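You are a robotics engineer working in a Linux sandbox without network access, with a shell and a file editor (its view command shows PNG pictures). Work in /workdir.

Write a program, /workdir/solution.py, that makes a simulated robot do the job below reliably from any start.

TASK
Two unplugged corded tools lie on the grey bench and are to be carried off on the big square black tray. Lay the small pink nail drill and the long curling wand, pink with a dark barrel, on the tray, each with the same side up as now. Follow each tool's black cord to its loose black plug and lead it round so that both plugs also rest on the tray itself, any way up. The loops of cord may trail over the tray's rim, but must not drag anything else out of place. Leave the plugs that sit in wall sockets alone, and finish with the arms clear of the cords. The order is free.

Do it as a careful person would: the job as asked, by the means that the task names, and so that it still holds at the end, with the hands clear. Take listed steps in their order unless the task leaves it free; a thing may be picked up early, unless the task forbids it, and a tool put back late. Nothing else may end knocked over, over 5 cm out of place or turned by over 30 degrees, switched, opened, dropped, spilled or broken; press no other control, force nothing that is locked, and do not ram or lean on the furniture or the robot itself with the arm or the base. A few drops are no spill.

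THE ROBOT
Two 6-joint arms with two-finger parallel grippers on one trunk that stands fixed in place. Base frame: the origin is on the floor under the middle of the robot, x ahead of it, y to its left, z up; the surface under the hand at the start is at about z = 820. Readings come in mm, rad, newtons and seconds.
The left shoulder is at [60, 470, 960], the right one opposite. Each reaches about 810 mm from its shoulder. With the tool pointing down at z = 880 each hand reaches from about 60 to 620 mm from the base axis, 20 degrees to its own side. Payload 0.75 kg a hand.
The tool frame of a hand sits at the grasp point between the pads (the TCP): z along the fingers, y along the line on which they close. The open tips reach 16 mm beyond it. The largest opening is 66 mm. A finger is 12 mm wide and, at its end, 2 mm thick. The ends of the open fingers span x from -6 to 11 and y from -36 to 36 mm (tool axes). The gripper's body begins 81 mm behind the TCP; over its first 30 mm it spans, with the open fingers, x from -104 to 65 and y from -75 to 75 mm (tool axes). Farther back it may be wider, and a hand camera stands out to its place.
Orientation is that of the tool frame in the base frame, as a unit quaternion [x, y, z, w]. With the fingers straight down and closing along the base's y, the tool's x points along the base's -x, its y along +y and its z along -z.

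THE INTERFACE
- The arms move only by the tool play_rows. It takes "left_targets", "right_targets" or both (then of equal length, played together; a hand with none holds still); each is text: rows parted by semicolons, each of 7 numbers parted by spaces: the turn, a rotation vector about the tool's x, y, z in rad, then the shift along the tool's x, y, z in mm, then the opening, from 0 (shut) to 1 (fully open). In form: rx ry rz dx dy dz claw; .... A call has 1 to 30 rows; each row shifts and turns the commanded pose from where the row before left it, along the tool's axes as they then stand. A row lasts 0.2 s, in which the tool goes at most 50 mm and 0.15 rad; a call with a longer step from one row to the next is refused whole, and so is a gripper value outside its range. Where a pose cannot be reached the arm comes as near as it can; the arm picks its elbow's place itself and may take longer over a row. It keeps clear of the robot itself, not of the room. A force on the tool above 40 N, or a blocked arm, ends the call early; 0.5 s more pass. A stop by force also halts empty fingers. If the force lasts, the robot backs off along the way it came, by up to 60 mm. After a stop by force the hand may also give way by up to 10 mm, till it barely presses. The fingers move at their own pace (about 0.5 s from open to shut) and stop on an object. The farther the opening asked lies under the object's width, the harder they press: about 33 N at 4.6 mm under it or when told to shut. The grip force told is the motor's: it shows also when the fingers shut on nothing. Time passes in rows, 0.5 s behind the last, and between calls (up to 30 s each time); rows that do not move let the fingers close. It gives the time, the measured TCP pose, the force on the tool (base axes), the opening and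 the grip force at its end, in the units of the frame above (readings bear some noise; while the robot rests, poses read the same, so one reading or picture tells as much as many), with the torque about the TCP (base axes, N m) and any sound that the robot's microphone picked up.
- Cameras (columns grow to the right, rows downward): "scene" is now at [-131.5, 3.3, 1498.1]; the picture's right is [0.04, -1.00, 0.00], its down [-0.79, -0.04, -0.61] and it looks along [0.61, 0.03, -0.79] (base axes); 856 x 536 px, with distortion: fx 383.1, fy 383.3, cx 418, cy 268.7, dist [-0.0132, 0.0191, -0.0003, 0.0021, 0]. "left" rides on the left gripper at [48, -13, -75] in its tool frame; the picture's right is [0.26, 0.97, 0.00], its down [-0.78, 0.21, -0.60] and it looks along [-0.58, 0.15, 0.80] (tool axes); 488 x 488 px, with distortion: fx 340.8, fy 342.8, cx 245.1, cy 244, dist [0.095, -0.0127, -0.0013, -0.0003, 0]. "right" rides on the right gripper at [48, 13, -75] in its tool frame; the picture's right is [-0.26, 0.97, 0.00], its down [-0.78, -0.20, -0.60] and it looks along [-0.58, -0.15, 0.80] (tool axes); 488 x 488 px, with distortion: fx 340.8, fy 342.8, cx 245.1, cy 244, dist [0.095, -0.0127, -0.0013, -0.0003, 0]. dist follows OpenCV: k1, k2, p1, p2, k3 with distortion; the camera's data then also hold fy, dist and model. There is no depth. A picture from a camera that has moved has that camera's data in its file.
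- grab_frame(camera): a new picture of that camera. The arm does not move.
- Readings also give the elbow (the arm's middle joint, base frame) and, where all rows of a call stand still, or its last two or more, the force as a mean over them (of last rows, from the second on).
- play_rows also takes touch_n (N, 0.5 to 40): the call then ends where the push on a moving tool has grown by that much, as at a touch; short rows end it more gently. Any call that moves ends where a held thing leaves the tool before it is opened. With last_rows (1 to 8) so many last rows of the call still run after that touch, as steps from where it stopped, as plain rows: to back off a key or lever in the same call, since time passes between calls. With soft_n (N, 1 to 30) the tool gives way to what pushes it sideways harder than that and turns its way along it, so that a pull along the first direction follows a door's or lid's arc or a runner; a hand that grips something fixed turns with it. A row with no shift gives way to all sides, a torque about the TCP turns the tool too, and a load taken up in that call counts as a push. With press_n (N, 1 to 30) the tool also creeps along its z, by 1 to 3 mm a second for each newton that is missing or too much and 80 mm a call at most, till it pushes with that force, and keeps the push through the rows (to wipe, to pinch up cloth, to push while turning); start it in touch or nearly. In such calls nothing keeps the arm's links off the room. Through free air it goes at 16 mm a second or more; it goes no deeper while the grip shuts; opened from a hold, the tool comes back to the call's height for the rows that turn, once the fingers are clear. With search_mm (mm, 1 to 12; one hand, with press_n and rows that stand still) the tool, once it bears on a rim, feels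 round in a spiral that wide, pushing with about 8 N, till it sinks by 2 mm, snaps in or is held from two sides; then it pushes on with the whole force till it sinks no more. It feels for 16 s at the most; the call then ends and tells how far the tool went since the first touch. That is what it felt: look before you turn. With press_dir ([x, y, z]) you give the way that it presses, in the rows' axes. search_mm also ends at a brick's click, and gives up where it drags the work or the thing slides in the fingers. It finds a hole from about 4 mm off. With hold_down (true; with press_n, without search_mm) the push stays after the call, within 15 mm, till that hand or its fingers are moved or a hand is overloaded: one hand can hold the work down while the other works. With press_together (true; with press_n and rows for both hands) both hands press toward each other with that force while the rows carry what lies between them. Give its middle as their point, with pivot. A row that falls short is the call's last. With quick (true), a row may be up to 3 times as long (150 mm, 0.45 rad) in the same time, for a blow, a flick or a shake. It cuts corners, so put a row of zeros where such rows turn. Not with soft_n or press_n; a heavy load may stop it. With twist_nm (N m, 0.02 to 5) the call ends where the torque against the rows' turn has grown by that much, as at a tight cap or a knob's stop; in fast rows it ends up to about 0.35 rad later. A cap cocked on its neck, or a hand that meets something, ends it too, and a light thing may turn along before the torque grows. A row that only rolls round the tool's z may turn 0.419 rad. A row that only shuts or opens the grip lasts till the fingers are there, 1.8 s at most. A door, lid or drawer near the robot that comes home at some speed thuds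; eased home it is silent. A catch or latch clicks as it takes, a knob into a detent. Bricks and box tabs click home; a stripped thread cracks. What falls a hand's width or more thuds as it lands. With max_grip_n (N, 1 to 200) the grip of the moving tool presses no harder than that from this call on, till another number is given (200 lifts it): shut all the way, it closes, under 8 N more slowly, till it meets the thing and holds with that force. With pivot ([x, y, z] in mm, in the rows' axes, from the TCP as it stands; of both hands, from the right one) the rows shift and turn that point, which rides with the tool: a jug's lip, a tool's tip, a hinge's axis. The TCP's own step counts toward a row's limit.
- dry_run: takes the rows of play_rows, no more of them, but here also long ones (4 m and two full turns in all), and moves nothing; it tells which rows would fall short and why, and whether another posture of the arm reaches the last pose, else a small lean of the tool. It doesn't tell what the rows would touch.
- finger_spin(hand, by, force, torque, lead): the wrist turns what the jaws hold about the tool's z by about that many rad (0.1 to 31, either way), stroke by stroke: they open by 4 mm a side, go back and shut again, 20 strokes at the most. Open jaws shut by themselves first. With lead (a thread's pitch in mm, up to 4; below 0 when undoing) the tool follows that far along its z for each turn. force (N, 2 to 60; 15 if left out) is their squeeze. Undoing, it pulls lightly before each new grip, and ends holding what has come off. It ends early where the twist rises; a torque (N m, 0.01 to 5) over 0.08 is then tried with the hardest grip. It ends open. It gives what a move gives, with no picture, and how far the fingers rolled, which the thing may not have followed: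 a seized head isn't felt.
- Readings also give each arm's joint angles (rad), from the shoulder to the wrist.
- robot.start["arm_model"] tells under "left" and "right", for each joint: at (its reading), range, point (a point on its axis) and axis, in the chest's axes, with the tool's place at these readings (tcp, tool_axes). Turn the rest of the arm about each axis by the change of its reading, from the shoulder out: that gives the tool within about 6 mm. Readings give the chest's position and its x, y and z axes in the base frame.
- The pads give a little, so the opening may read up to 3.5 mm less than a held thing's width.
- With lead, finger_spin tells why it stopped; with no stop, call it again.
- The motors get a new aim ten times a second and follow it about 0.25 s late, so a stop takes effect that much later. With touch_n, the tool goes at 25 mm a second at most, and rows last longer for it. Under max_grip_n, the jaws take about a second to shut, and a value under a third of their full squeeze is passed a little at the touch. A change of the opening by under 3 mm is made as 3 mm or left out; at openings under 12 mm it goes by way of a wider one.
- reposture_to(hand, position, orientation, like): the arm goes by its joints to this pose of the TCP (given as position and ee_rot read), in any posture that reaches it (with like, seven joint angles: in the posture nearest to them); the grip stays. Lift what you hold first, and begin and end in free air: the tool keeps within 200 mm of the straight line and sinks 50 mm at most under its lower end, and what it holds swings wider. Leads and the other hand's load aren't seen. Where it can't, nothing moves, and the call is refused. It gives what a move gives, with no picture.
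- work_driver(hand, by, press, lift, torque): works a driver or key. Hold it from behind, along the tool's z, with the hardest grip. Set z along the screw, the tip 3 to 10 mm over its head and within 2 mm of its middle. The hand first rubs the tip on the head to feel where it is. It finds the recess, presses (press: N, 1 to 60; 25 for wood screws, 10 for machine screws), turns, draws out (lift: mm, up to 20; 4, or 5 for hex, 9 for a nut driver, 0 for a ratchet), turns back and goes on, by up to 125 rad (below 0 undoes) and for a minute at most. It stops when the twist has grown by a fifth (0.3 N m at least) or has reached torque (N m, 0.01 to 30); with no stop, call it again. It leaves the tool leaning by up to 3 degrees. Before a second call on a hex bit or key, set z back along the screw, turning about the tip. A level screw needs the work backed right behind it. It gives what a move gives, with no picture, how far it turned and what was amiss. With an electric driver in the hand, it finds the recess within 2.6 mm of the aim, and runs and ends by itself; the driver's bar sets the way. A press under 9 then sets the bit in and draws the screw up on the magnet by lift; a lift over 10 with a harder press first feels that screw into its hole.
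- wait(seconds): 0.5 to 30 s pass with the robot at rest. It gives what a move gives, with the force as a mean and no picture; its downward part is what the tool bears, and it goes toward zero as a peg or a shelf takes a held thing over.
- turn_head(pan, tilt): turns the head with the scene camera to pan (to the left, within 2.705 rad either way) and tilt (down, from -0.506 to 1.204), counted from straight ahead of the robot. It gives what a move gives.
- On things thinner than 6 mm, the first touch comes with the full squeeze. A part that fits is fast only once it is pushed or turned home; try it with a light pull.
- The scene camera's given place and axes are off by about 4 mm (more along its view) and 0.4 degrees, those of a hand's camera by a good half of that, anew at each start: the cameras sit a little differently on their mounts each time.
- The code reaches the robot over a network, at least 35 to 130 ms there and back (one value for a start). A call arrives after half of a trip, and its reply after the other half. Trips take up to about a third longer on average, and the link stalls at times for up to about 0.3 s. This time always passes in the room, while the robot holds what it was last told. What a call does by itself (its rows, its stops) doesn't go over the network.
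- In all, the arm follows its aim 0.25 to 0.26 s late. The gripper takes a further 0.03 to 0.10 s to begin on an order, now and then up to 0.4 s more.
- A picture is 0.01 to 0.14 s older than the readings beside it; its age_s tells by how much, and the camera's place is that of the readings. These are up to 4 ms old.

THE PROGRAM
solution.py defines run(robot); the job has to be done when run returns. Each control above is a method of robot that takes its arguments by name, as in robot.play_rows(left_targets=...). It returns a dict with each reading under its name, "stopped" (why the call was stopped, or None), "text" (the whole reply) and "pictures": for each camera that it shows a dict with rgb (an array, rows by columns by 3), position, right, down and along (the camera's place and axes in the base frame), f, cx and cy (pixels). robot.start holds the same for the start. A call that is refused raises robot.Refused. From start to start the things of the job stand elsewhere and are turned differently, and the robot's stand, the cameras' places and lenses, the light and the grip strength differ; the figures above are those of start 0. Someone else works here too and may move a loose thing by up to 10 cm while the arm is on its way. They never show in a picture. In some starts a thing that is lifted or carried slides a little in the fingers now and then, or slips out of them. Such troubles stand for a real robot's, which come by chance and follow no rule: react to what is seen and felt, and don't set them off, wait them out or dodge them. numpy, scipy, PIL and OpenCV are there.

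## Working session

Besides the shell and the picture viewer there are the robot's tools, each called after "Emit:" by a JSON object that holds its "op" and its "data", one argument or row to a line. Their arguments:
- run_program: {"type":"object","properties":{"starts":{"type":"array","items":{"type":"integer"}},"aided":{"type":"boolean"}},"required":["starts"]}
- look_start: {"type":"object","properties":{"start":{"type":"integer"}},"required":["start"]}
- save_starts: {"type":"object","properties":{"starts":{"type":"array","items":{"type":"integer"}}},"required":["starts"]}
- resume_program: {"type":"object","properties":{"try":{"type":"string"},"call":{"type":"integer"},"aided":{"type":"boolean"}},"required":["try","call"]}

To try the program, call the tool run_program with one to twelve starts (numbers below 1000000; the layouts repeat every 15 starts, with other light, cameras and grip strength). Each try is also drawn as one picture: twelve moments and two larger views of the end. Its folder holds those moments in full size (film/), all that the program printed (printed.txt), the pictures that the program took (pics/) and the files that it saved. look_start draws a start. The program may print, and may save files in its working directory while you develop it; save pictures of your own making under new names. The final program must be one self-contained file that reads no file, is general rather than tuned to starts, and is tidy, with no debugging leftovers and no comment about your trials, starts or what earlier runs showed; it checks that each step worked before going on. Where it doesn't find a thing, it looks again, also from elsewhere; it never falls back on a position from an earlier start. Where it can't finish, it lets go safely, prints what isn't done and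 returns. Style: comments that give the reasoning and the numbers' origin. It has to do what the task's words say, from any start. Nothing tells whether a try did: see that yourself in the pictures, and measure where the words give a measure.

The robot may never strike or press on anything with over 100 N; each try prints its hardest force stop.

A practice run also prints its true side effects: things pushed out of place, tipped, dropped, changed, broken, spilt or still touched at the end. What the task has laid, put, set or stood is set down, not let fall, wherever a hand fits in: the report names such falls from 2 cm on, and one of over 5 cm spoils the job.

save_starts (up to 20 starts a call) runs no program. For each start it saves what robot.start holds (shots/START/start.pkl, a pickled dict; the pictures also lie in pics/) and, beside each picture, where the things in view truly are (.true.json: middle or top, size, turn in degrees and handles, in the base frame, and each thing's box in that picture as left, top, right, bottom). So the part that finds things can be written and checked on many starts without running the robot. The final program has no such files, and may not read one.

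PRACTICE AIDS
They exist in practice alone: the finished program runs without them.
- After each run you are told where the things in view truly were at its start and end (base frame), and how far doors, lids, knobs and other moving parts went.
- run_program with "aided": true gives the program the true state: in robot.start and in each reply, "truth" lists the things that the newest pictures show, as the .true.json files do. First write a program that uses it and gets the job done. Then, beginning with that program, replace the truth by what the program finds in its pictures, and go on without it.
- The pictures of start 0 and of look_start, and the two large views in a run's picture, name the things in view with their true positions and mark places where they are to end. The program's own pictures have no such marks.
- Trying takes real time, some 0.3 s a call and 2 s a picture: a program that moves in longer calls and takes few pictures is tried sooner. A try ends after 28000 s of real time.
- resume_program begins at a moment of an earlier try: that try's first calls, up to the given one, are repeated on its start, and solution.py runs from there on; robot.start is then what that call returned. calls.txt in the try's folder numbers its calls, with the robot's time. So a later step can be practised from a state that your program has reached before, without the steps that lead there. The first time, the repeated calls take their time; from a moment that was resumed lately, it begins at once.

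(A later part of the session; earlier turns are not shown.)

```bash
cd /workdir/dev && wc -l parts/*.py && cat parts/00_head.py parts/10_things.py parts/20_view.py
```

```text
   100 parts/00_head.py
    81 parts/10_things.py
   137 parts/20_view.py
   140 parts/30_find.py
   178 parts/40_cords.py
   129 parts/50_survey.py
    87 parts/55_close.py
   144 parts/60_model.py
    50 parts/65_reach.py
   143 parts/70_bench.py
   439 parts/75_plan.py
   140 parts/77_clips.py
   149 parts/80_arm.py
   358 parts/90_job.py
    32 parts/99_dev.py
  2307 total
"""Lay a nail drill, a curling wand and their two plugs on the black tray.

The program works in rounds. It parks the arms, surveys the bench with the head
camera and traces each cord from its tool to its plug. It then tries out many ways
of carrying the next thing on a model of the cord, and takes the one that drags
nothing and leaves the loop on the bench. The hand camera guides each grasp. The
next survey checks the result, and whatever is not on the tray is taken again.
Hair clips that a cord runs through are slid off it first, and put back at the end.

Units are mm, rad and N; places are in the base frame.
"""
import contextlib
import copy
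from collections import namedtuple
from types import SimpleNamespace

import cv2
import numpy as np
from scipy import ndimage
from scipy.spatial.transform import Rotation

UP = np.array([0.0, 0.0, 1.0])
BENCH_Z = 820.0                 # given with the task
TRAY_HALF = 150.0               # the tray is 300 mm square,
TRAY_INNER = 145.0              # with a rim about 5 mm thick
TRAY_FLOOR = BENCH_Z + 4.0
TRAY_RIM = BENCH_Z + 14.0
CORD_RADIUS = 3.5


# ---------------------------------------------------------------- geometry

def wrap(angle):
    return (angle + np.pi) % (2 * np.pi) - np.pi


def length(v):
    return np.linalg.norm(v, axis=-1)


def unit(v):
    return v / np.maximum(length(v), 1e-9)[..., None]


def heading(v):
    return np.arctan2(v[..., 1], v[..., 0])


def along(angle):
    """The level unit vector(s) with this heading."""
    return np.stack([np.cos(angle), np.sin(angle), np.zeros_like(angle)], -1)


def turn(vector):
    """Rotation matrices for rotation vectors of any leading shape."""
    vector = np.asarray(vector, float)
    return Rotation.from_rotvec(vector.reshape(-1, 3)).as_matrix().reshape(vector.shape + (3,))


def turn_z(angle):
    return turn(np.multiply.outer(angle, UP))


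def resample(line, count):
    """So many points, evenly spaced along a polyline."""
    run = np.r_[0, np.cumsum(length(np.diff(line, axis=0)))]
    at = np.linspace(0, run[-1], count)
    return np.stack([np.interp(at, run, column) for column in line.T], -1)


def ramp(value, zero, one):
    """A soft threshold: 0 at `zero`, 1 at `one`."""
    return np.clip((value - zero) / (one - zero), 0.0, 1.0)


def rounded_box(low, high, radius):
    """Points whose convex hull is a box with rounded edges."""
    low, high = np.add(low, radius), np.subtract(high, radius)
    grid = np.stack(np.meshgrid(*[[-1, -0.45, -0.01, 0.01, 0.45, 1]] * 3), -1).reshape(-1, 3)
    normals = unit(grid[np.abs(grid).max(1) == 1])
    return np.where(normals > 0, high, low) + radius * normals


def climb(score, start, steps, halvings=4):
    """Pattern search for the maximum of `score`; returns (value, parameters)."""
    best, steps = np.array(start, float), np.array(steps, float)
    value = score(best)
    for _ in range(halvings):
        for _ in range(12):
            before = value
            for move in np.diag(steps)[steps > 0]:
                for trial in (best + move, best - move):
                    result = score(trial)
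                    if result > value:
                        value, best = result, trial
                        break
            if value == before:
                break
        steps /= 2
    return value, best
# ---------------------------------------------------------------- the things

class Shape:
    """A thing's measures. Its frame sits in the middle of the part that is gripped,
    with x pointing away from the cord and z up."""

    def __init__(self, name, size, rounding, rest, anchor, outline, grasp, widths):
        self.name = name
        self.size = np.array(size, float)
        self.body = rounded_box(-self.size / 2, self.size / 2, rounding)
        self.rest = rest                            # the frame's height over its support
        self.anchor = np.array([anchor, 0.0, 0.0])  # where the cord begins
        self.discs = np.array(outline, float)       # the footprint as discs: x, y, radius
        self.grasp = np.array(grasp, float)         # the TCP's place
        self.widths = widths                        # what a sound grip on it may read


# Measured on the things. The fingers keep off the rocker switches, which sit on top
# near the middle of both bodies, and take the tools near their centres of mass.
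DRILL = Shape("nail drill", (130, 28, 28), 10, 14, -65,
              [(-52, 0, 21), (-26, 0, 15), (0, 0, 15), (26, 0, 15), (52, 0, 15),
               (74, 0, 9), (92, 0, 6), (110, 0, 6)], (-14, 0, 8), (22, 38))
WAND = Shape("curling wand", (140, 34, 34), 10, 25, -70,
             [(-57, -11, 13), (-57, 11, 13), (-30, 0, 18), (0, 0, 18), (30, 0, 18), (55, 0, 18),
              (70, -22, 10), (70, 22, 10), (85, 0, 13), (110, 0, 13), (135, 0, 13),
              (162, 0, 13), (190, 0, 13), (217, 0, 15)], (38, 0, 2), (28, 44))
PLUG = Shape("plug", (39, 35, 25), 5, 30, -36, [(0, 0, 26), (-28, 0, 8)], (0, 0, -1), (20, 54))
# A hair clip's frame sits in its flat base, with x toward the raised handle. To take
# it by that base, the fingertips are aimed 4 mm into the bench; the soft arm gives.
CLIP = Shape("hair clip", (100, 13, 3), 1, 1.5, 0, [(x, 0, 7) for x in range(-44, 45, 11)],
             (0, 0, 12), (5, 24))
CLIP_HUES = {"pink": 0.35, "purple": 0.97, "teal": 3.2, "yellow": 4.9}  # headings of (red, blue) over green
TOP_MARKS = {DRILL: ((5, 14), (40, 9)), WAND: ((10, 20), (46, 10))}     # switch, lamp: x and distance to plain pink
CORD_LENGTH = {DRILL: 870.0, WAND: 770.0}   # from the tool's rear end to the plug's sleeve

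WAND_BARREL = rounded_box((66, -12.5, -12.5), (220, 12.5, 12.5), 11)
WAND_TIP = rounded_box((212, -12.5, -12.5), (230, 12.5, 12.5), 8)
PLUG_SLEEVE = rounded_box((-37, -5.5, -5.5), (-15, 5.5, 5.5), 4)
CLIP_HINGE, CLIP_HEIGHT = 22.0, 18.0
CLIP_RIDGE = np.array([(-50, 5.5), (-14, 11), (CLIP_HINGE, 13.5), (50, 22)])    # x and z along its top
CLIP_LEVER = [np.array([(x, y, z - CLIP.rest - down) for x, z in CLIP_RIDGE[k:k + 2] for y in (-6, 6)
                        for down in (0, 3)]) for k in range(3)] + [rounded_box((18, -6, 0), (26, 6, 10), 1)]
TRAY_SIZE = (2 * TRAY_HALF, 2 * TRAY_HALF, TRAY_RIM - BENCH_Z)
SCALE_SIZE = (220, 170, 18)
SCALE_TOP = BENCH_Z + SCALE_SIZE[2]
MIXER_SIZE = (270, 170, 20)     # its foot; the column stands at the far end


class Pose:
    """A place, a heading of the x axis, a roll about that axis, and its dip."""

    def __init__(self, position, yaw, roll=0.0, dip=0.0):
        self.position, self.yaw, self.roll, self.dip = np.array(position, float), float(yaw), roll, dip
        (cy, cr, cd), (sy, sr, sd) = np.cos([yaw, roll, dip]), np.sin([yaw, roll, dip])
        self.axes = (np.array([[cy * cd, -sy, cy * sd], [sy * cd, cy, sy * sd], [-sd, 0, cd]])
                     @ np.array([[1, 0, 0], [0, cr, -sr], [0, sr, cr]]))

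    def place(self, points):
        return np.asarray(points, float) @ self.axes.T + self.position

    def local(self, points):
        return (points - self.position) @ self.axes


def standing_box(size):
    return rounded_box((-size[0] / 2, -size[1] / 2, 0), (size[0] / 2, size[1] / 2, size[2]), 4)


def outside(pose, size, points):
    """How far the points lie outside a box's footprint; negative inside."""
    return (np.abs(pose.local(points)[..., :2]) - np.array(size[:2]) / 2).max(-1)


def other_tool(shape):
    return DRILL if shape is WAND else WAND


def parts_of(shape, pose):
    """A thing's convex parts, for its silhouette."""
    extras = {DRILL: [], WAND: [WAND_BARREL, WAND_TIP], PLUG: [PLUG_SLEEVE], CLIP: CLIP_LEVER}[shape]
    return [pose.place(part) for part in [shape.body] + extras]
# ---------------------------------------------------------------- pictures

CELL = 2.0      # of the bench map: a little under one pixel of the head camera
MAP_X = np.arange(40.0, 920.0, CELL)
MAP_Y = np.arange(-800.0, 800.0, CELL)
GRID = np.stack(np.meshgrid(MAP_X, MAP_Y, [0.0], indexing="ij"), -1)[:, :, 0]


def cell_of(points):
    i = np.clip(((points[..., 0] - MAP_X[0]) / CELL + 0.5).astype(int), 0, len(MAP_X) - 1)
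    j = np.clip(((points[..., 1] - MAP_Y[0]) / CELL + 0.5).astype(int), 0, len(MAP_Y) - 1)
    return i, j


def marked(points):
    mask = np.zeros(GRID.shape[:2], bool)
    mask[cell_of(points)] = True
    return mask


def blur(image, sigma):
    return cv2.GaussianBlur(image.astype(np.float32), (0, 0), sigma)


def distance_to(mask):
    """For each map cell, the distance in mm to the nearest cell of the mask."""
    return cv2.distanceTransform((~mask).astype(np.uint8), cv2.DIST_L2, 5).clip(0, 1e4) * CELL


def grown(mask, radius):
    return distance_to(mask) <= radius


def opened(mask, radius):
    """The parts of a map mask into which a disc of this radius fits."""
    return grown(distance_to(~mask) > radius, radius)


class View:
    """One picture, with its colours measured against the bench's grey, which takes
    out the light and the camera's colour cast."""

    def __init__(self, picture, bench_points, grey=None):
        self.lens = picture
        self.eye = np.array(picture["position"], float)
        self.axes = np.stack([picture["right"], picture["down"], picture["along"]], 1)
        rgb = picture["rgb"].astype(np.float32)
        self.shape = rgb.shape[:2]
        self.grey = self.bench_grey(rgb, bench_points, grey)
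        rgb /= self.grey
        self.light = rgb.mean(2)
        self.red = blur(rgb[..., 0] - rgb[..., 1], 0.7)
        self.blue = blur(rgb[..., 2] - rgb[..., 1], 0.7)
        # Against the bench's 1.0, black plastic reads 0.2 to 0.45 and shadows from 0.55.
        self.dark = ramp(self.light, 0.6, 0.43)
        # Red over green is 0.15 on the wand, 0.28 on the drill and under 0.07 on stains.
        # Orange and brown lack blue; purple has too much of it.
        self.pink = (ramp(self.red, 0.05, 0.11) * ramp(self.light, 0.45, 0.7)
                     * ramp(self.blue, -0.09, -0.04) * ramp(self.blue - 0.5 * self.red, 0.05, 0.0))
        # In a very bright picture pink burns out to white, but in narrower patches than the bench.
        burnt = ramp(picture["rgb"][..., 0].astype(np.float32), 246, 253) * ramp(self.grey[0], 170, 200)
        self.pink = np.maximum(self.pink, burnt - ndimage.grey_opening(burnt, int(picture["f"] / 16)))
        # Yellow, teal and purple, which neither a tool nor the bench has.
        self.gaudy = ramp(np.maximum(np.abs(self.blue), -self.red), 0.15, 0.25)

    def bench_grey(self, rgb, points, known):
        """The median colour at places of bare bench; the known one if too few are in view."""
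        u, v = np.round(self.project(points)).astype(int).T
        seen = (u >= 0) & (v >= 0) & (u < self.shape[1]) & (v < self.shape[0])
        colours = rgb[v[seen], u[seen]]
        if known is None and len(colours) < 200:
            colours = rgb.reshape(-1, 3)
        level = np.percentile(colours[:, 1], 80) if known is None else known[1]
        colours = colours[colours[:, 1] > 0.6 * level]
        if len(colours) < 200 and known is not None:
            return known
        green = np.median(colours[:, 1])
        return (green * np.median(colours / colours[:, 1:2], 0)).astype(np.float32)

    def project(self, points):
        q = (points - self.eye) @ self.axes
        depth = np.maximum(q[..., 2], 5.0)
        x, y = q[..., 0] / depth, q[..., 1] / depth
        k1, k2, p1, p2, k3 = self.lens.get("dist", np.zeros(5))
        r2 = np.minimum(x * x + y * y, 3.0)     # the lens model holds only inside the picture
        gain = 1 + r2 * (k1 + r2 * (k2 + r2 * k3))
        u = x * gain + 2 * p1 * x * y + p2 * (r2 + 2 * x * x)
        v = y * gain + 2 * p2 * x * y + p1 * (r2 + 2 * y * y)
        return np.stack([self.lens["f"] * u + self.lens["cx"],
                         self.lens.get("fy", self.lens["f"]) * v + self.lens["cy"]], -1)

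    def steepness(self):
        """For each pixel, the sine of the angle at which it looks down."""
        v, u = np.indices(self.shape)
        rays = np.dstack([u - self.lens["cx"], v - self.lens["cy"], np.full(self.shape, self.lens["f"])])
        return -unit(rays) @ self.axes[2]

    def at_height(self, points, z):
        """The points moved along their lines of sight to the height z."""
        ray = points - self.eye
        return self.eye + ray * ((z - self.eye[2]) / ray[..., 2])[..., None]

    def sample(self, image, points):
        """The image's values at a two-dimensional array of points."""
        return cv2.remap(image.astype(np.float32), self.project(points).astype(np.float32), None,
                         cv2.INTER_LINEAR)

    def from_above(self, image, z):
        """The image as a bench map, true for what lies at the height z."""
        return self.sample(image, GRID + z * UP)

    def cover(self, parts):
        """(window, share of each of its pixels) that these convex parts cover."""
        hulls = [cv2.convexHull(self.project(p).clip(-2e3, 3e3).astype(np.float32))[:, 0]
                 for p in parts]
        corners, limit = np.vstack(hulls), np.array(self.shape[::-1])
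        low = np.clip(np.floor(corners.min(0)) - 1, 0, limit - 1).astype(int)
        high = np.clip(np.ceil(corners.max(0)) + 2, low + 1, limit).astype(int)
        width, height = high - low
        fine = 6 if width * height < 4000 else 3
        canvas = np.zeros((height * fine, width * fine), np.uint8)
        for hull in hulls:
            fixed_point = (((hull - low + 0.5) * fine - 0.5) * 16).astype(np.int32)
            cv2.fillConvexPoly(canvas, fixed_point, 255, shift=4)
        share = cv2.resize(canvas, (width, height), interpolation=cv2.INTER_AREA) / np.float32(255)
        return (slice(low[1], high[1]), slice(low[0], high[0])), share

    def mask(self, parts):
        image = np.zeros(self.shape, np.float32)
        window, share = self.cover(parts)
        image[window] = share
        return image

    def overlap(self, vote, parts):
        """The sum of the pixels' votes, for or against, inside the parts' silhouette."""
        window, share = self.cover(parts)
        return float((vote[window] * share).sum())
```

```bash
cd /workdir/dev && cat parts/30_find.py
```

```text
# ---------------------------------------------------------------- finding the tray and the tools

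def find_front_edge(view):
    """The x of the bench's front edge: where, coming from the robot, grey takes over."""
    plain = (view.light > 0.72) & (np.abs(view.red) < 0.1) & (np.abs(view.blue) < 0.1)
    share = view.from_above(plain, BENCH_Z)[:, np.abs(MAP_Y) < 450].mean(1)
    return MAP_X[np.argmax(ndimage.median_filter(share, 9) > 0.4)] + 3.0


def find_box(view, image, size, unknown):
    """The pose of a low box of this size, or None: a rectangle in which `image` is high
    just inside the border and low just outside. `unknown` pixels vote neither way."""
    seen = view.from_above(image * (1 - unknown) + 0.3 * unknown, BENCH_Z + 0.6 * size[2])[::2, ::2]
    span = np.arange(-240.0, 241.0, 2 * CELL)
    offsets = np.stack(np.meshgrid(span, span, [0.0], indexing="ij"), -1)[:, :, 0]
    best = (0.0, 0.0, 0.0, 0.0)
    limit = 45 if size[0] == size[1] else 90
    for yaw in np.radians(np.arange(-limit, limit, 4.5)):
        reach = outside(Pose((0, 0, 0), yaw), size, offsets)
        inner, outer = (reach > -22) & (reach < -4), (reach > 4) & (reach < 22)
        score = cv2.filter2D(seen, -1, inner / inner.sum() - outer / outer.sum())
        score[:, np.abs(MAP_Y[::2]) > 640] = 0      # the parked hands
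        i, j = np.unravel_index(score.argmax(), score.shape)
        best = max(best, (score[i, j], MAP_X[2 * i], MAP_Y[2 * j], yaw))
    if best[0] < 0.52:      # a corner of any larger thing makes under 0.5
        return None
    return fit_box(view, (2 * image - 1) * (1 - unknown), size, Pose((best[1], best[2], BENCH_Z), best[3]), 3)


def fit_box(view, vote, size, start, step):
    """Fit a low box's silhouette. Where the votes leave it open, it stays at `start`."""
    corners = standing_box(size)

    def pose_of(p):
        return Pose(start.position + (p[0], p[1], 0), start.yaw + p[2] / TRAY_HALF)

    return pose_of(climb(lambda p: view.overlap(vote, [pose_of(p).place(corners)]) - 5 * length(p),
                         np.zeros(3), [step] * 3)[1])


def tool_likeness(view, shape, pink, centres, yaw):
    """How well a tool with this heading matches at each centre; about 1 for the tool."""
    def mean(image, xs, ys, z=0.0):
        offsets = np.array([(x, y, z) for x in xs for y in ys], float) @ turn_z(yaw).T
        return view.sample(image, centres[:, None] + offsets).mean(1)

    half = shape.size[0] / 2
    spine = np.linspace(8 - half, half - 8, 9)
    score = (mean(pink, spine, (-8, 0, 8)) - 0.5 * mean(pink, spine, (-30, 30))
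             - 0.3 * mean(pink, (-half - 14, half + 18), (-5, 5)))
    depth = mean(view.red, spine, (-4, 4))
    if shape is WAND:
        return (score + 0.5 * (mean(view.dark, range(100, 200, 20), (-5, 5)) - 1)
                + 0.4 * (mean(pink, (218, 224), (-4, 4)) - 0.6) - 4 * np.maximum(depth - 0.16, 0))
    brown_bit = ramp(mean(view.red - view.blue, (101, 106, 111), (0,)), 0.06, 0.2)
    gaudy = mean(view.gaudy, np.linspace(-100, 100, 11), (-40, -20, 0, 20, 40))  # the hair clips
    return score + 0.25 * brown_bit - 4 * np.maximum(0.17 - depth, 0) - 1.5 * gaudy


def fit_tool(view, shape, vote, start, free_height):
    """Fit the silhouette of a thing's coloured parts. Returns the pose and the share of
    the silhouette that has the colour."""
    parts = [shape.body] + {DRILL: [], WAND: [WAND_TIP], CLIP: CLIP_LEVER}[shape]
    area = view.mask([start.place(p) for p in parts]).sum()
    bright = ramp(view.light, 0.55, 0.75) * (vote < 0)      # where the barrel can't be

    def pose_of(p):
        moved = start.place((p[0], p[1], 0.0))
        return Pose(view.at_height(moved, moved[2] + p[2]), start.yaw + p[3], start.roll)

    def score(p):
        # The height is known to some 6 mm; the silhouette's size may correct that.
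        doubt = 0.01 * area * (p[2] / 6) ** 2
        if shape is WAND:
            doubt += 0.6 * view.overlap(bright, [pose_of(p).place(WAND_BARREL)])
        return view.overlap(vote, [pose_of(p).place(part) for part in parts]) - doubt

    pose = pose_of(climb(score, np.zeros(4), (6, 4, 4 * free_height, 0.04))[1])
    placed = [pose.place(part) for part in parts]
    seen = max(view.overlap(vote != 0, placed), 0.4 * area, 1.0)
    return pose, view.overlap(vote > 0, placed) / seen


def find_tool(view, shape, tray, pink):
    """A tool's pose from the head camera, or None."""
    z = BENCH_Z + shape.rest
    core = blur(view.from_above(pink, z), 2.5) > 0.3
    core[(MAP_X < 150) | (MAP_X > 820)] = False
    centres = GRID[::2, ::2][core[::2, ::2]] + z * UP
    if not len(centres):
        return None
    yaws = np.radians(np.arange(-180, 180, 3))
    scores = np.array([tool_likeness(view, shape, pink, centres, yaw) for yaw in yaws])
    k, n = np.unravel_index(scores.argmax(), scores.shape)
    if scores[k, n] < 0.5:
        return None
    centre = centres[n]
    if np.abs(tray.local(centre)[:2]).max() < TRAY_HALF:
        centre = view.at_height(centre, TRAY_FLOOR + shape.rest)
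    return fit_tool(view, shape, 2 * pink - 0.9, Pose(centre, yaws[k]), False)[0]


def roll_of(view, shape, pose):
    """How far a tool is rolled from having its switch and lamp on top, where they show as
    gaps in the pink. Half a turn if they are out of sight."""
    rolls = np.radians(np.arange(-90, 91, 5))
    normals = np.stack([0 * rolls, -np.sin(rolls), np.cos(rolls)], -1)
    score = 0.0
    for x, distance in TOP_MARKS[shape]:
        places = normals[:, None] * shape.size[2] / 2 + np.outer(x + np.array([-3, 0, 3]), (1, 0, 0))
        before, mark, after = (view.sample(view.red, pose.place(places + (d, 0, 0))) for d in (-distance, 0, distance))
        score += (np.minimum(before, after) - mark).max(1)
    score *= normals @ unit(pose.local(view.eye)) > 0
    note("roll", shape.name, np.degrees(rolls[score.argmax()]), score.max())  #DEV
    return rolls[score.argmax()] if score.max() > 0.06 else np.pi


def find_clip(view, colour, allowed, close=False):
    """The pose of the hair clip of this colour inside a mask of the map, or None. Only a
    close view tells whether it stands or is tipped onto a side."""
    chroma = np.dstack([view.red, view.blue])
    # The clips' colours are 0.3 to 0.6 deep, but a third of that where a lamp glares on them.
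    depth = length(chroma) * (1 + 2 * close * ramp(view.light, 0.9, 1.2))
    image = ramp(depth * ramp(np.abs(wrap(heading(chroma) - CLIP_HUES[colour])), 0.42, 0.26), 0.11, 0.21)
    vote = np.where(depth > 0.2, 1.4 * image - 0.4, 2 * image - 1)      # other clips may hide it
    labels, count = ndimage.label(grown((view.from_above(image, TRACE_Z) > 0.5) & allowed, 6))
    fits = []
    for points in (GRID[labels == label + 1] for label in range(count)):
        spreads, ways = np.linalg.eigh(np.cov(points[:, :2].T))
        bar = 20 < spreads[1] ** 0.5 < 42 and spreads[0] < 0.3 * spreads[1]     # 70 to 145 mm long
        if bar or close and spreads[1] ** 0.5 > 13:     # half of it may be out of a close view
            for roll in (0.0, np.pi / 2, -np.pi / 2) if close else (0.0,):
                for way in (ways[:, 1], -ways[:, 1]):
                    middle = Pose(points.mean(0) + (BENCH_Z + 6.5) * UP, heading(way), roll)
                    start = Pose(middle.place((0, 0, -5)), middle.yaw, roll)
                    fits.append(fit_tool(view, CLIP, vote, start, close))
    # A standing clip fits the tipped outline 0.7 times as well as its own at best; the
    # thin strips of a tipped one are harder to match.
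    return max((pose for pose, share in fits if share > 0.5), default=None,
               key=lambda pose: view.overlap(vote, parts_of(CLIP, pose)) * (1.0 if pose.roll else 0.85))
```

```bash
cd /workdir/dev && cat parts/50_survey.py parts/90_job.py
```

```text
# ---------------------------------------------------------------- the survey

class NotFound(Exception):
    pass


class Survey:
    """All that one picture of the head camera shows.

    What the robot has done and seen since the last one helps to settle doubts, as where
    the two cords run together: `expected` holds, for each tool, points of its cord up to
    the plug's middle; `sighted` the pose of its plug, if a hand camera has seen that;
    `missed` places where a hand camera has found nothing; `propped` the tools that were
    felt to land on something.
    """

    def __init__(self, picture, expected=(), sighted=(), missed=(), propped=()):
        self.propped = propped
        middle = (GRID[..., 0] > 260) & (GRID[..., 0] < 700) & (np.abs(GRID[..., 1]) < 540)
        self.view = view = View(picture, GRID[middle][::13] + BENCH_Z * UP)
        self.find_boxes()
        self.tools, pink = {}, view.pink
        covered = np.zeros(view.shape, np.float32)
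        for shape in (WAND, DRILL):
            self.tools[shape] = pose = find_tool(view, shape, self.tray, pink * (1 - covered))
            if pose is None:
                raise NotFound("the " + shape.name)
            covered = np.maximum(covered, cv2.dilate(view.mask(parts_of(shape, pose)), np.ones((3, 3))))
        self.rolls = {shape: abs(roll_of(view, shape, pose)) for shape, pose in self.tools.items()}
        # 1/11 rad is twice a plug's width, as the head sees it.
        self.rubber, behind = rubber_image(view, self.tray, int(picture["f"] / 11) | 1, self.big, covered)
        self.covered = covered
        free = middle.any(1, keepdims=True) & ~grown(view.from_above(covered, TRACE_Z) > 0.5, 14)
        self.clips = {colour: pose for colour in CLIP_HUES if (pose := find_clip(view, colour, free))}
        hidden = view.from_above(np.max([covered, view.gaudy, pink], 0), TRACE_Z) > 0.4
        costs = step_costs(view, self.rubber, behind, self.tray, hidden, self.front_edge)
        blobs = [(score - 0.3 * any(length(centre - place) < 25 for place in missed), centre)
                 for score, centre in plug_candidates(view, self.rubber, behind)]
        self.follow_cords(costs, blobs, expected, sighted)

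    def find_boxes(self):
        view = self.view
        self.front_edge = find_front_edge(view)
        # The robot's own dark base shows in front of the bench.
        big = view.mask([rounded_box((0, -700, BENCH_Z), (self.front_edge - 2, 700, BENCH_Z + 2), 1)])
        self.tray = find_box(view, view.dark, TRAY_SIZE, np.maximum(big, view.pink))
        if self.tray is None:
            raise NotFound("the tray")
        big = np.maximum(big, view.mask([self.tray.place(standing_box(TRAY_SIZE))]))
        lilac = ramp(blur(view.blue + view.red, 1), 0.02, 0.06) * ramp(view.blue, 0.0, 0.025)
        self.mixer = find_box(view, lilac, MIXER_SIZE, big)
        depth = distance_to(view.from_above(lilac, BENCH_Z + MIXER_SIZE[2]) < 0.5)[MAP_X < 800]
        if self.mixer is None and depth.max() > 30:     # burnt out, all but the disc near its front
            self.mixer = Pose(GRID[np.unravel_index(depth.argmax(), depth.shape)] + (58, 0, BENCH_Z), 0)
        self.scale = find_box(view, view.dark, SCALE_SIZE, big)
        if self.scale is not None:
            big = np.maximum(big, view.mask([self.scale.place(standing_box(SCALE_SIZE))]))
        self.big = ramp(blur(big, 0.7), 0.1, 0.6)

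    def follow_cords(self, costs, blobs, expected, sighted):
        """Trace each tool's cord to each blob that could be a plug, and keep the best pair."""
        view, options = self.view, []
        for shape, pose in self.tools.items():
            hint, ends = None, [(score, centre, None) for score, centre in blobs if score > 0.2]
            if shape in expected:
                hint = view.at_height(expected[shape], TRACE_Z)
                ends = [(score - 0.3 * ramp(length(centre - expected[shape][-1]), 20, 140), centre, None)
                        for score, centre, _ in ends]
            if shape in sighted:
                ends = [(1.0, sighted[shape].position, sighted[shape].yaw)]
            trace = Trace(costs, view.at_height(pose.place(shape.anchor), TRACE_Z), CORD_LENGTH[shape], hint)
            options.append([])
            for score, centre, yaw in ends:
                cost, line = trace.line_to(view.at_height(centre, TRACE_Z), yaw)
                options[-1].append((cost - 20 * score, centre, line))
        pairs = [(a, b) for a in options[0] for b in options[1] if length(a[1] - b[1]) > 30]
        if not pairs:
            raise NotFound("a plug")
        note("pairs", [(round(float(a[0] + b[0]), 1), a[1][:2].round().tolist(), b[1][:2].round().tolist()) for a, b in sorted(pairs, key=lambda p: p[0][0] + p[1][0])[:3]])  #DEV
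        self.plugs, self.lines, self.doubts = {}, {}, {}
        vote = (2 * self.rubber - 1) * (1 - self.covered) * np.maximum(1 - self.big, tray_floor(view, self.tray))
        for shape, (cost, centre, line) in zip(self.tools, min(pairs, key=lambda pair: pair[0][0] + pair[1][0])):
            if outside(self.tray, TRAY_SIZE, centre) < 0:
                centre = view.at_height(centre, TRAY_FLOOR + PLUG.rest)
            yaw = heading(view.at_height(centre, TRACE_Z) - line[-1])
            self.plugs[shape] = (sighted[shape] if shape in sighted else
                                 fit_plug(view, vote, Pose(centre, yaw), yaw + np.array([-0.3, 0.3]), 0.05)[0])
            # A clear cord and plug cost about -13; a line forced through to a shadow, over 0.
            self.lines[shape], self.doubts[shape] = line, max(cost + 2, 0)

    def tray_in(self, picture):
        """The tray's pose in a later picture from the same head pose, with an arm in the way.
        The tray can't be where the bench shows, nor where another dark thing was before."""
        view = View(picture, self.bare_bench(), self.view.grey)
        before = view.mask([self.tray.place(standing_box(TRAY_SIZE))])
        possible = np.maximum(ramp(view.light, 0.8, 0.62), view.pink) * np.maximum(before, 1 - self.view.dark)
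        return fit_box(view, 2 * possible - 1, TRAY_SIZE, self.tray, 8)

    def bare_bench(self):
        """Points of the bench's top with nothing on or near them."""
        view = self.view
        plain = (np.abs(blur(view.light, 1) - 1) < 0.2) & (np.maximum(view.pink, view.gaudy) < 0.3)
        bare = (distance_to(view.from_above(plain, BENCH_Z) < 0.5) > 16) & (GRID[..., 0] < 760)
        return GRID[::3, ::3][bare[::3, ::3]] + BENCH_Z * UP

    def crossed(self, shape):
        """Whether this tool's cord runs across the other tool, over it or under it."""
        other = other_tool(shape)
        footprint = discs_at(other, self.tools[other].position, self.tools[other].yaw)
        return gaps(as_discs(self.lines[shape]), footprint).min() < 0

    def tilted(self, shape):
        """Whether this tool leans, but less than the half right angle up to which a grip sets it straight."""
        return 0.4 < self.rolls[shape] < 0.8

    def on_tray(self, shape):
        """Whether this tool, and whether its plug, lies inside the rim and on no other thing."""
        things = [(s, pose) for s in self.tools for s, pose in ((s, self.tools[s]), (PLUG, self.plugs[s]))]
        answers = []
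        for kind, pose in ((shape, self.tools[shape]), (PLUG, self.plugs[shape])):
            discs = discs_at(kind, pose.position, pose.yaw)
            # Of two things that overlap, the smaller one counts as lying on top, unless the
            # hand has felt otherwise; then anything close by may be the prop.
            felt = kind in self.propped
            under = [discs_at(s, p.position, p.yaw) for s, p in things
                     if p is not pose and (felt or s not in self.propped and s.size[0] >= kind.size[0])]
            gap = min((gaps(discs[:1] if kind is PLUG else discs, d).min() for d in under), default=np.inf)
            answers.append(tray_margin(self.tray, kind, discs) > -6 and gap > (5 if felt else -12))
        return answers
# ---------------------------------------------------------------- the job

HEAD_POSES = ((0.0, 0.88), (0.2, 0.98), (-0.2, 0.98), (0.0, 0.75))  # the first shows the whole bench
MOST_ROUNDS = 20    # four moves do the job if nothing goes wrong
CLIP_OPENING = 28.0  # narrow enough for the fingers to fit between two clips


class Job:
    def __init__(self, robot):
        self.robot = robot
        self.arms = {side: Arm(robot, side) for side in (1, -1)}
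        self.rng = np.random.default_rng(0)
        self.survey = None
        self.greys = {}         # the bench's colour in each hand camera
        self.histories = {WAND: History(), DRILL: History()}
        self.expected, self.sighted, self.missed = {}, {}, []       # hints for the next survey
        self.confirmed = set()  # the tools whose plugs the survey has from a hand camera
        self.wand_goal = None   # kept free while the drill goes first
        self.order_changed = False
        self.rounds_left = MOST_ROUNDS
        self.tray_home = None   # the tray as first seen
        self.clips, self.clip_homes = {}, {}    # the hair clips as last and as first seen
        self.standing = {}      # where each clip was last known to stand upright

    def picture(self, camera):
        return shot(self.robot, camera)  #DEV
        return self.robot.grab_frame(camera=camera)["pictures"][camera]

    def look(self):
        """Park the arms and survey the bench; from other head poses too, if a thing is
        missing or in doubt."""
        self.park()
        found, propped = [], [shape for shape, history in self.histories.items() if history.propped]
        for head_pose in HEAD_POSES:
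            self.robot.turn_head(pan=head_pose[0], tilt=head_pose[1])
            try:
                survey = Survey(self.picture("scene"), self.expected, self.sighted, self.missed, propped)
            except NotFound:
                if not found and head_pose == HEAD_POSES[-1]:
                    raise
                continue
            survey.shot = SHOTS[-1]  #DEV
            found.append((sum(survey.doubts.values()), *head_pose, survey))
            if not any(survey.doubts.values()):
                break
        _, pan, tilt, survey = min(found)
        if (pan, tilt) != head_pose:
            self.robot.turn_head(pan=pan, tilt=tilt)
        self.survey, self.tray_home = survey, self.tray_home or survey.tray
        keep_survey(self)  #DEV
        self.clips, self.clip_homes = {**self.clips, **survey.clips}, {**survey.clips, **self.clip_homes}
        self.standing = {**self.clip_homes, **self.standing}
        self.confirmed, self.sighted = set(self.sighted), {}
        self.expected = {shape: np.vstack([line, survey.plugs[shape].position])
                         for shape, line in survey.lines.items()}
        for shape, history in self.histories.items():
            history.pinned = history.pinned and survey.crossed(shape)
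            history.propped = history.propped and not survey.on_tray(shape)[0]
        for arm in self.arms.values():
            if arm not in self.greys:
                self.greys[arm] = View(self.picture(arm.name), survey.bare_bench()).grey

    def park(self):
        for arm in self.arms.values():
            if length(arm.aim - shoulder_of(arm.side) - PARK) > 30:
                arm.park()

    def plan_for(self, shape):
        """(planner, moves) for this tool and its plug; no moves if nothing is left to do."""
        survey, history = self.survey, self.histories[shape]
        if survey.doubts[shape] and history.misses >= 3:    # the hand cameras can't find it either
            return None, []
        if all(survey.on_tray(shape)):
            flawed = survey.lines[shape][:, 0].min() < BASE_EDGE or survey.tilted(shape)
            if not flawed or not history.touch_ups:
                return None, []
            history.touch_ups -= 1
        planner = Planner(survey, shape, history, self.rng, self.wand_goal)
        cost, history.plan = planner.search()  #DEV
        note("PLAN", shape.name, cost, *["\n      %s" % m for m in history.plan])  #DEV
        return planner, history.plan  #DEV
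        history.plan = planner.search()[1]
        return planner, history.plan

    def plan(self):
        """The wand goes first, as it fits only along a diagonal, unless it would come to
        lie on the drill's cord."""
        for shape, history in self.histories.items():
            if history.pinned and history.touch_ups and not all(self.survey.on_tray(shape)):
                history.touch_ups -= 1      # pulling on this cord would tow the other tool and the tray
                planner = Planner(self.survey, other_tool(shape), self.histories[other_tool(shape)], self.rng)
                planner.history.plan = planner.step_off()
                note("PLAN step off", planner.history.plan)  #DEV
                return planner, planner.history.plan
        if self.wand_goal is not None:
            planner, moves = self.plan_for(DRILL)
            if len(moves):
                return planner, moves
            self.wand_goal = None
        planner, moves = self.plan_for(WAND)
        if not len(moves):
            return self.plan_for(DRILL)
        goals = [Pose((m[GOAL_X], m[GOAL_Y], TRAY_FLOOR), m[GOAL_YAW]) for m in moves if not m[END]]
        if goals and not self.order_changed and not all(self.survey.on_tray(DRILL)):
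            if gaps(discs_at(WAND, goals[-1].position, goals[-1].yaw), planner.bench.other_cord).min() < 15:
                self.wand_goal, self.order_changed = goals[-1], True
                return self.plan_for(DRILL)
        return planner, moves

    def hand_view(self, arm):
        return View(self.picture(arm.name), self.survey.bare_bench(), self.greys[arm])

    def grasp(self, arm, planner, seen, move):
        """Take hold of a thing, with two looks on the way down. Returns its pose as this
        arm's readings have it, or None if the plan has to be made anew."""
        tool, shape = planner.shapes[0], planner.shapes[int(move[END])]
        confirmed = shape is PLUG and tool in self.confirmed

        def hand_for(pose):
            return [path[0] for path in hand_path(planner.bench, shape, pose, move)]

        def close_up(expected, spread):
            view = self.hand_view(arm)
            pose, match = (plug_close_up(view, expected, spread) if shape is PLUG
                           else tool_close_up(view, shape, expected))
            keep_close(shape, expected, pose, match, self.greys[arm])  #DEV
            yaw = expected.yaw + wrap(2 * (pose.yaw - expected.yaw)) / 2 if confirmed else pose.yaw
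            return Pose(levelled(view, pose, seen), yaw) if match > 0.48 else None

        arm.hover(*hand_for(seen))
        pose = close_up(seen, 16)
        if pose is None:
            if self.survey.doubts[tool] or not any(length(seen.position - place) < 25 for place in self.missed):
                self.missed.append(seen.position)
                return None
            pose = seen     # the head has now seen it there twice; the grip will tell
        elif confirmed and length(pose.position - seen.position) < 32:
            # A tumbled plug looks different from each side; the closing fingers square it up.
            pose = Pose(pose.position, seen.yaw + np.clip(pose.yaw - seen.yaw, -0.3, 0.3))
        elif differs(pose, seen, 32, 0.33):
            if shape is PLUG:
                self.sighted[tool] = pose
            return None
        arm.draw_near(*hand_for(pose))
        closer = close_up(pose, 5)
        if closer is not None and not differs(closer, pose, 14, 0.33):
            pose = closer
        return pose if arm.take(shape, *hand_for(pose)) else None

    def follow_tray(self, position, axes):
        """A pose of the hand, moved along with the tray if that has been shifted."""
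        old = self.survey.tray
        new = self.survey.tray_in(self.picture("scene"))
        note("tray shift", new.position - old.position, new.yaw - old.yaw)  #DEV
        if length(new.position - old.position) < 12 or outside(old, TRAY_SIZE, position) > 0:
            return position, axes
        return new.place(old.local(position)), new.axes @ old.axes.T @ axes

    def carry(self, arm, positions, axes, dodges=()):
        """Take the held thing along a path and set it down; if the way is blocked, back where
        it was. Returns whether it has got to the path's end, and whether it is left propped up."""
        way = positions[:, 2] > positions[-1, 2] + 30
        try:
            arm.follow(positions[way], axes[way], 25)
            goal, goal_axes = self.follow_tray(positions[-1], axes[-1])
            arm.follow([goal + (arm.aim[2] - goal[2]) * UP, goal + 22 * UP], [goal_axes] * 2, 20)
        except Stopped:
            note("STOP")  #DEV
            arm.set_opening(0.0)
            if arm.width < EMPTY:   # it has slipped out
                return False, False
            reached = length(positions - arm.position).argmin()
            arm.follow(positions[reached:0:-1], axes[reached:0:-1], 25)
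            return False, not arm.set_down(positions[0], axes[0])
        return True, not arm.set_down(goal, goal_axes, dodges)

    def perform(self, planner, move):
        end, arm, history = int(move[END]), self.arms[move[SIDE]], planner.history
        tool, shape = planner.shapes[0], planner.shapes[end]
        seen = (self.survey.tools, self.survey.plugs)[end][tool]
        keep_plan(planner, move)  #DEV
        pose = self.grasp(arm, planner, seen, move)
        history.misses = history.misses + 1 if pose is None else 0
        if pose is None:
            note("NO GRASP")  #DEV
            return
        future = planner.advance(planner.now.take([0]), end, move[None])
        dodges = () if end else planner.dodges(move)
        # The hand's and the head's views differ mostly by the arm's own error, which it
        # has at the goal as well.
        move = move.copy()
        move[[GOAL_X, GOAL_Y]] += np.clip(0.6 * (pose.position - seen.position)[:2], -9, 9)
        move[GOAL_YAW] += wrap(pose.yaw - seen.yaw)
        positions, axes = hand_path(planner.bench, shape, pose, move)
        self.histories[other_tool(tool)].pinned |= not end      # until the survey shows it lying clear
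        history.last_end = end
        arrived, propped = self.carry(arm, positions, axes, dodges)
        history.propped = history.propped if end else propped
        if arrived:
            self.expected[tool], history.plan = np.vstack([future.root, future.nodes()[0]]), history.plan[1:]
            history.detours += planner.done[end] or outside(planner.tray, TRAY_SIZE, positions[-1]) > 0

    def clip_close_up(self, arm, planner):
        """A clip's footprint as this arm's readings have it, and its roll; or None twice."""
        view = self.hand_view(arm)
        fit = find_clip(view, planner.colour, length((GRID - planner.clip.position)[..., :2]) < 100, close=True)
        note("clip close", len(SHOTS) - 1, fit and flat(fit) - flat(planner.clip))  #DEV
        if fit is None:
            return None, None
        raised = 5 * abs(np.sin(fit.roll)) * UP     # a base plate on edge has its middle 5 mm higher
        return Pose(levelled(view, fit, Pose(planner.clip.position + raised, 0)) - raised, fit.yaw), fit.roll

    def approach_clip(self, planner, hold, move):
        """Bring the hand over a clip, with two looks. Returns the move's path, or None."""
        arm = self.arms[move[SIDE]]
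        arm.hover(*planner.hand_for(planner.clip, hold, move))
        pose = self.clip_close_up(arm, planner)[0]
        if pose is None or is_astray(pose, planner.clip):
            return None
        arm.draw_near(*planner.hand_for(pose, hold, move))
        closer = self.clip_close_up(arm, planner)[0]
        if closer is not None and not differs(closer, pose, 14, 0.33):
            pose = closer
        # The arm's own error is the same at the goal.
        move[[GOAL_X, GOAL_Y]] += (pose.position - planner.clip.position)[:2]
        move[GOAL_YAW] += wrap(pose.yaw - planner.clip.yaw)
        return planner.path(pose, hold, move)

    def slide_clip(self, planner, slide):
        note("UNTHREAD", planner.colour, slide.opening, slide.hold, slide.shifts.round().tolist())  #DEV
        if slide.move is None or not (path := self.approach_clip(planner, slide.hold, slide.move)):
            return
        arm, position, axes = self.arms[slide.move[SIDE]], path[0][0], path[1][0]
        if slide.opening is not None:
            arm.set_opening(slide.opening)
            arm.arrive(position + 11 * UP, axes, 6)     # 8 mm over the bench, where the handle is right down
            arm.follow(arm.aim + slide.shifts, [axes] * 2, 5)
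        elif arm.take(CLIP, position, axes, CLIP_OPENING):
            arm.follow(arm.aim + slide.shifts + 4 * UP, [axes] * 2, 7)
            arm.set_opening(arm.release)

    def carry_clip(self, planner, move):
        note("CARRY CLIP", planner.colour, move)  #DEV
        if move is not None and (path := self.approach_clip(planner, CLIP_HINGE, move)):
            arm = self.arms[move[SIDE]]
            if arm.take(CLIP, path[0][0], path[1][0], CLIP_OPENING):
                self.carry(arm, *path)

    def clear_away(self, planner):
        cord = crossing(self.survey, planner.clip)
        if cord:
            self.slide_clip(planner, planner.way_off(cord))
        else:
            self.carry_clip(planner, planner.way_aside())

    def put_back(self, planner):
        """Take a close look at a clip that has moved, and do the next thing that it needs."""
        home = self.clip_homes[planner.colour]
        move = planner.way_home(home)
        if move is None:
            return
        arm = self.arms[move[SIDE]]
        arm.hover(*[poses[0] for poses in planner.path(planner.clip, 0.0, move)])
        pose, roll = self.clip_close_up(arm, planner)
        note("INSPECT", planner.colour, roll)  #DEV
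        if roll == 0:
            self.standing[planner.colour] = planner.clip
        if not roll and not is_astray(planner.clip, home):
            return
        if cord := crossing(self.survey, planner.clip):
            self.slide_clip(planner, planner.way_off(cord))
        elif roll:
            planner.clip = pose
            self.slide_clip(planner, planner.way_up(roll))
        else:
            self.carry_clip(planner, move)

    def clips_in_the_way(self):
        """The nearest first, as it opens the way for those behind it."""
        swept, found = sweep_distance(self.survey) < 20, []
        for colour, pose in sorted(self.survey.clips.items(), key=lambda item: item[1].position[0]):
            cord = crossing(self.survey, pose)
            if cord and cord.through or is_astray(pose, self.clip_homes[colour]) and swept[cell_of(pose.position)]:
                found.append(colour)
        return found

    def stray_clips(self):
        """Those out of place, and those that may have tipped: that shifts a clip by 13 mm."""
        return [colour for colour, pose in self.survey.clips.items()
                if is_astray(pose, self.clip_homes[colour]) or differs(pose, self.standing[colour], 6, 0.1)]

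    def see_to_clips(self, pending, action, rounds):
        """Act on each clip for as long as it is listed, but for so many rounds at most."""
        tried = []
        while colours := [colour for colour in pending() if tried.count(colour) < rounds]:
            tried.append(colours[0])
            self.attempt(action, ClipPlanner(self.survey, self.clips, colours[0], self.rng))

    def attempt(self, action, *arguments):
        """One round: act, end safely if the arm is stopped, and see what has come of it."""
        try:
            action(*arguments)
        except Stopped:
            note("STOPPED")  #DEV
            for arm in self.arms.values():
                arm.let_go()
        self.look()

    def fill_tray(self):
        """Go on till a survey shows nothing left to do."""
        while self.rounds_left:
            self.rounds_left -= 1
            planner, moves = self.plan()
            if len(moves):
                self.attempt(self.perform, planner, moves[0])
            elif all(self.survey.on_tray(WAND) + self.survey.on_tray(DRILL)):
                return

    def work(self):
        """Do the job and return what is not done."""
        self.look()
        self.see_to_clips(self.clips_in_the_way, self.clear_away, 4)
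        for _ in range(2):      # freeing a clip from under a cord may pull at that cord's plug
            self.fill_tray()
            self.see_to_clips(self.stray_clips, self.put_back, 5)
        return self.faults()

    def faults(self):
        survey = self.survey
        faults = ["the %s hair clip is out of place or tipped" % colour for colour in self.stray_clips()]
        if length(survey.tray.position - self.tray_home.position) > 50:
            faults.append("the tray is over 5 cm from where it stood")
        for shape, line in survey.lines.items():
            tool_on_tray, plug_on_tray = survey.on_tray(shape)
            checks = {"the %s is not lying on the tray": tool_on_tray,
                      "the %s does not seem to lie the same side up": survey.rolls[shape] < 0.55,
                      "the %s's plug is not lying on the tray": plug_on_tray,
                      "the %s's plug was not found for sure": not survey.doubts[shape],
                      "the %s's cord may touch the robot": line[:, 0].min() > BASE_EDGE - 10}
            faults += [fault % shape.name for fault, good in checks.items() if not good]
        return faults


def run(robot):
    global SAVE; SAVE = True  #DEV
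    job = Job(robot)
    try:
        undone = job.work()
    except NotFound as missing:
        undone = ["cannot find %s, so the job is left as it stands" % missing]
    except robot.Refused as refusal:
        undone = ["the robot refused a move (%s), so the job is left as it stands" % refusal]
        for arm in job.arms.values():
            with contextlib.suppress(robot.Refused):
                arm.aim, arm.aim_axes = arm.position, arm.axes
                arm.let_go()
                arm.park()
    print("Not done: " + "; ".join(undone) if undone else "Both tools and both plugs lie on the tray.")
```

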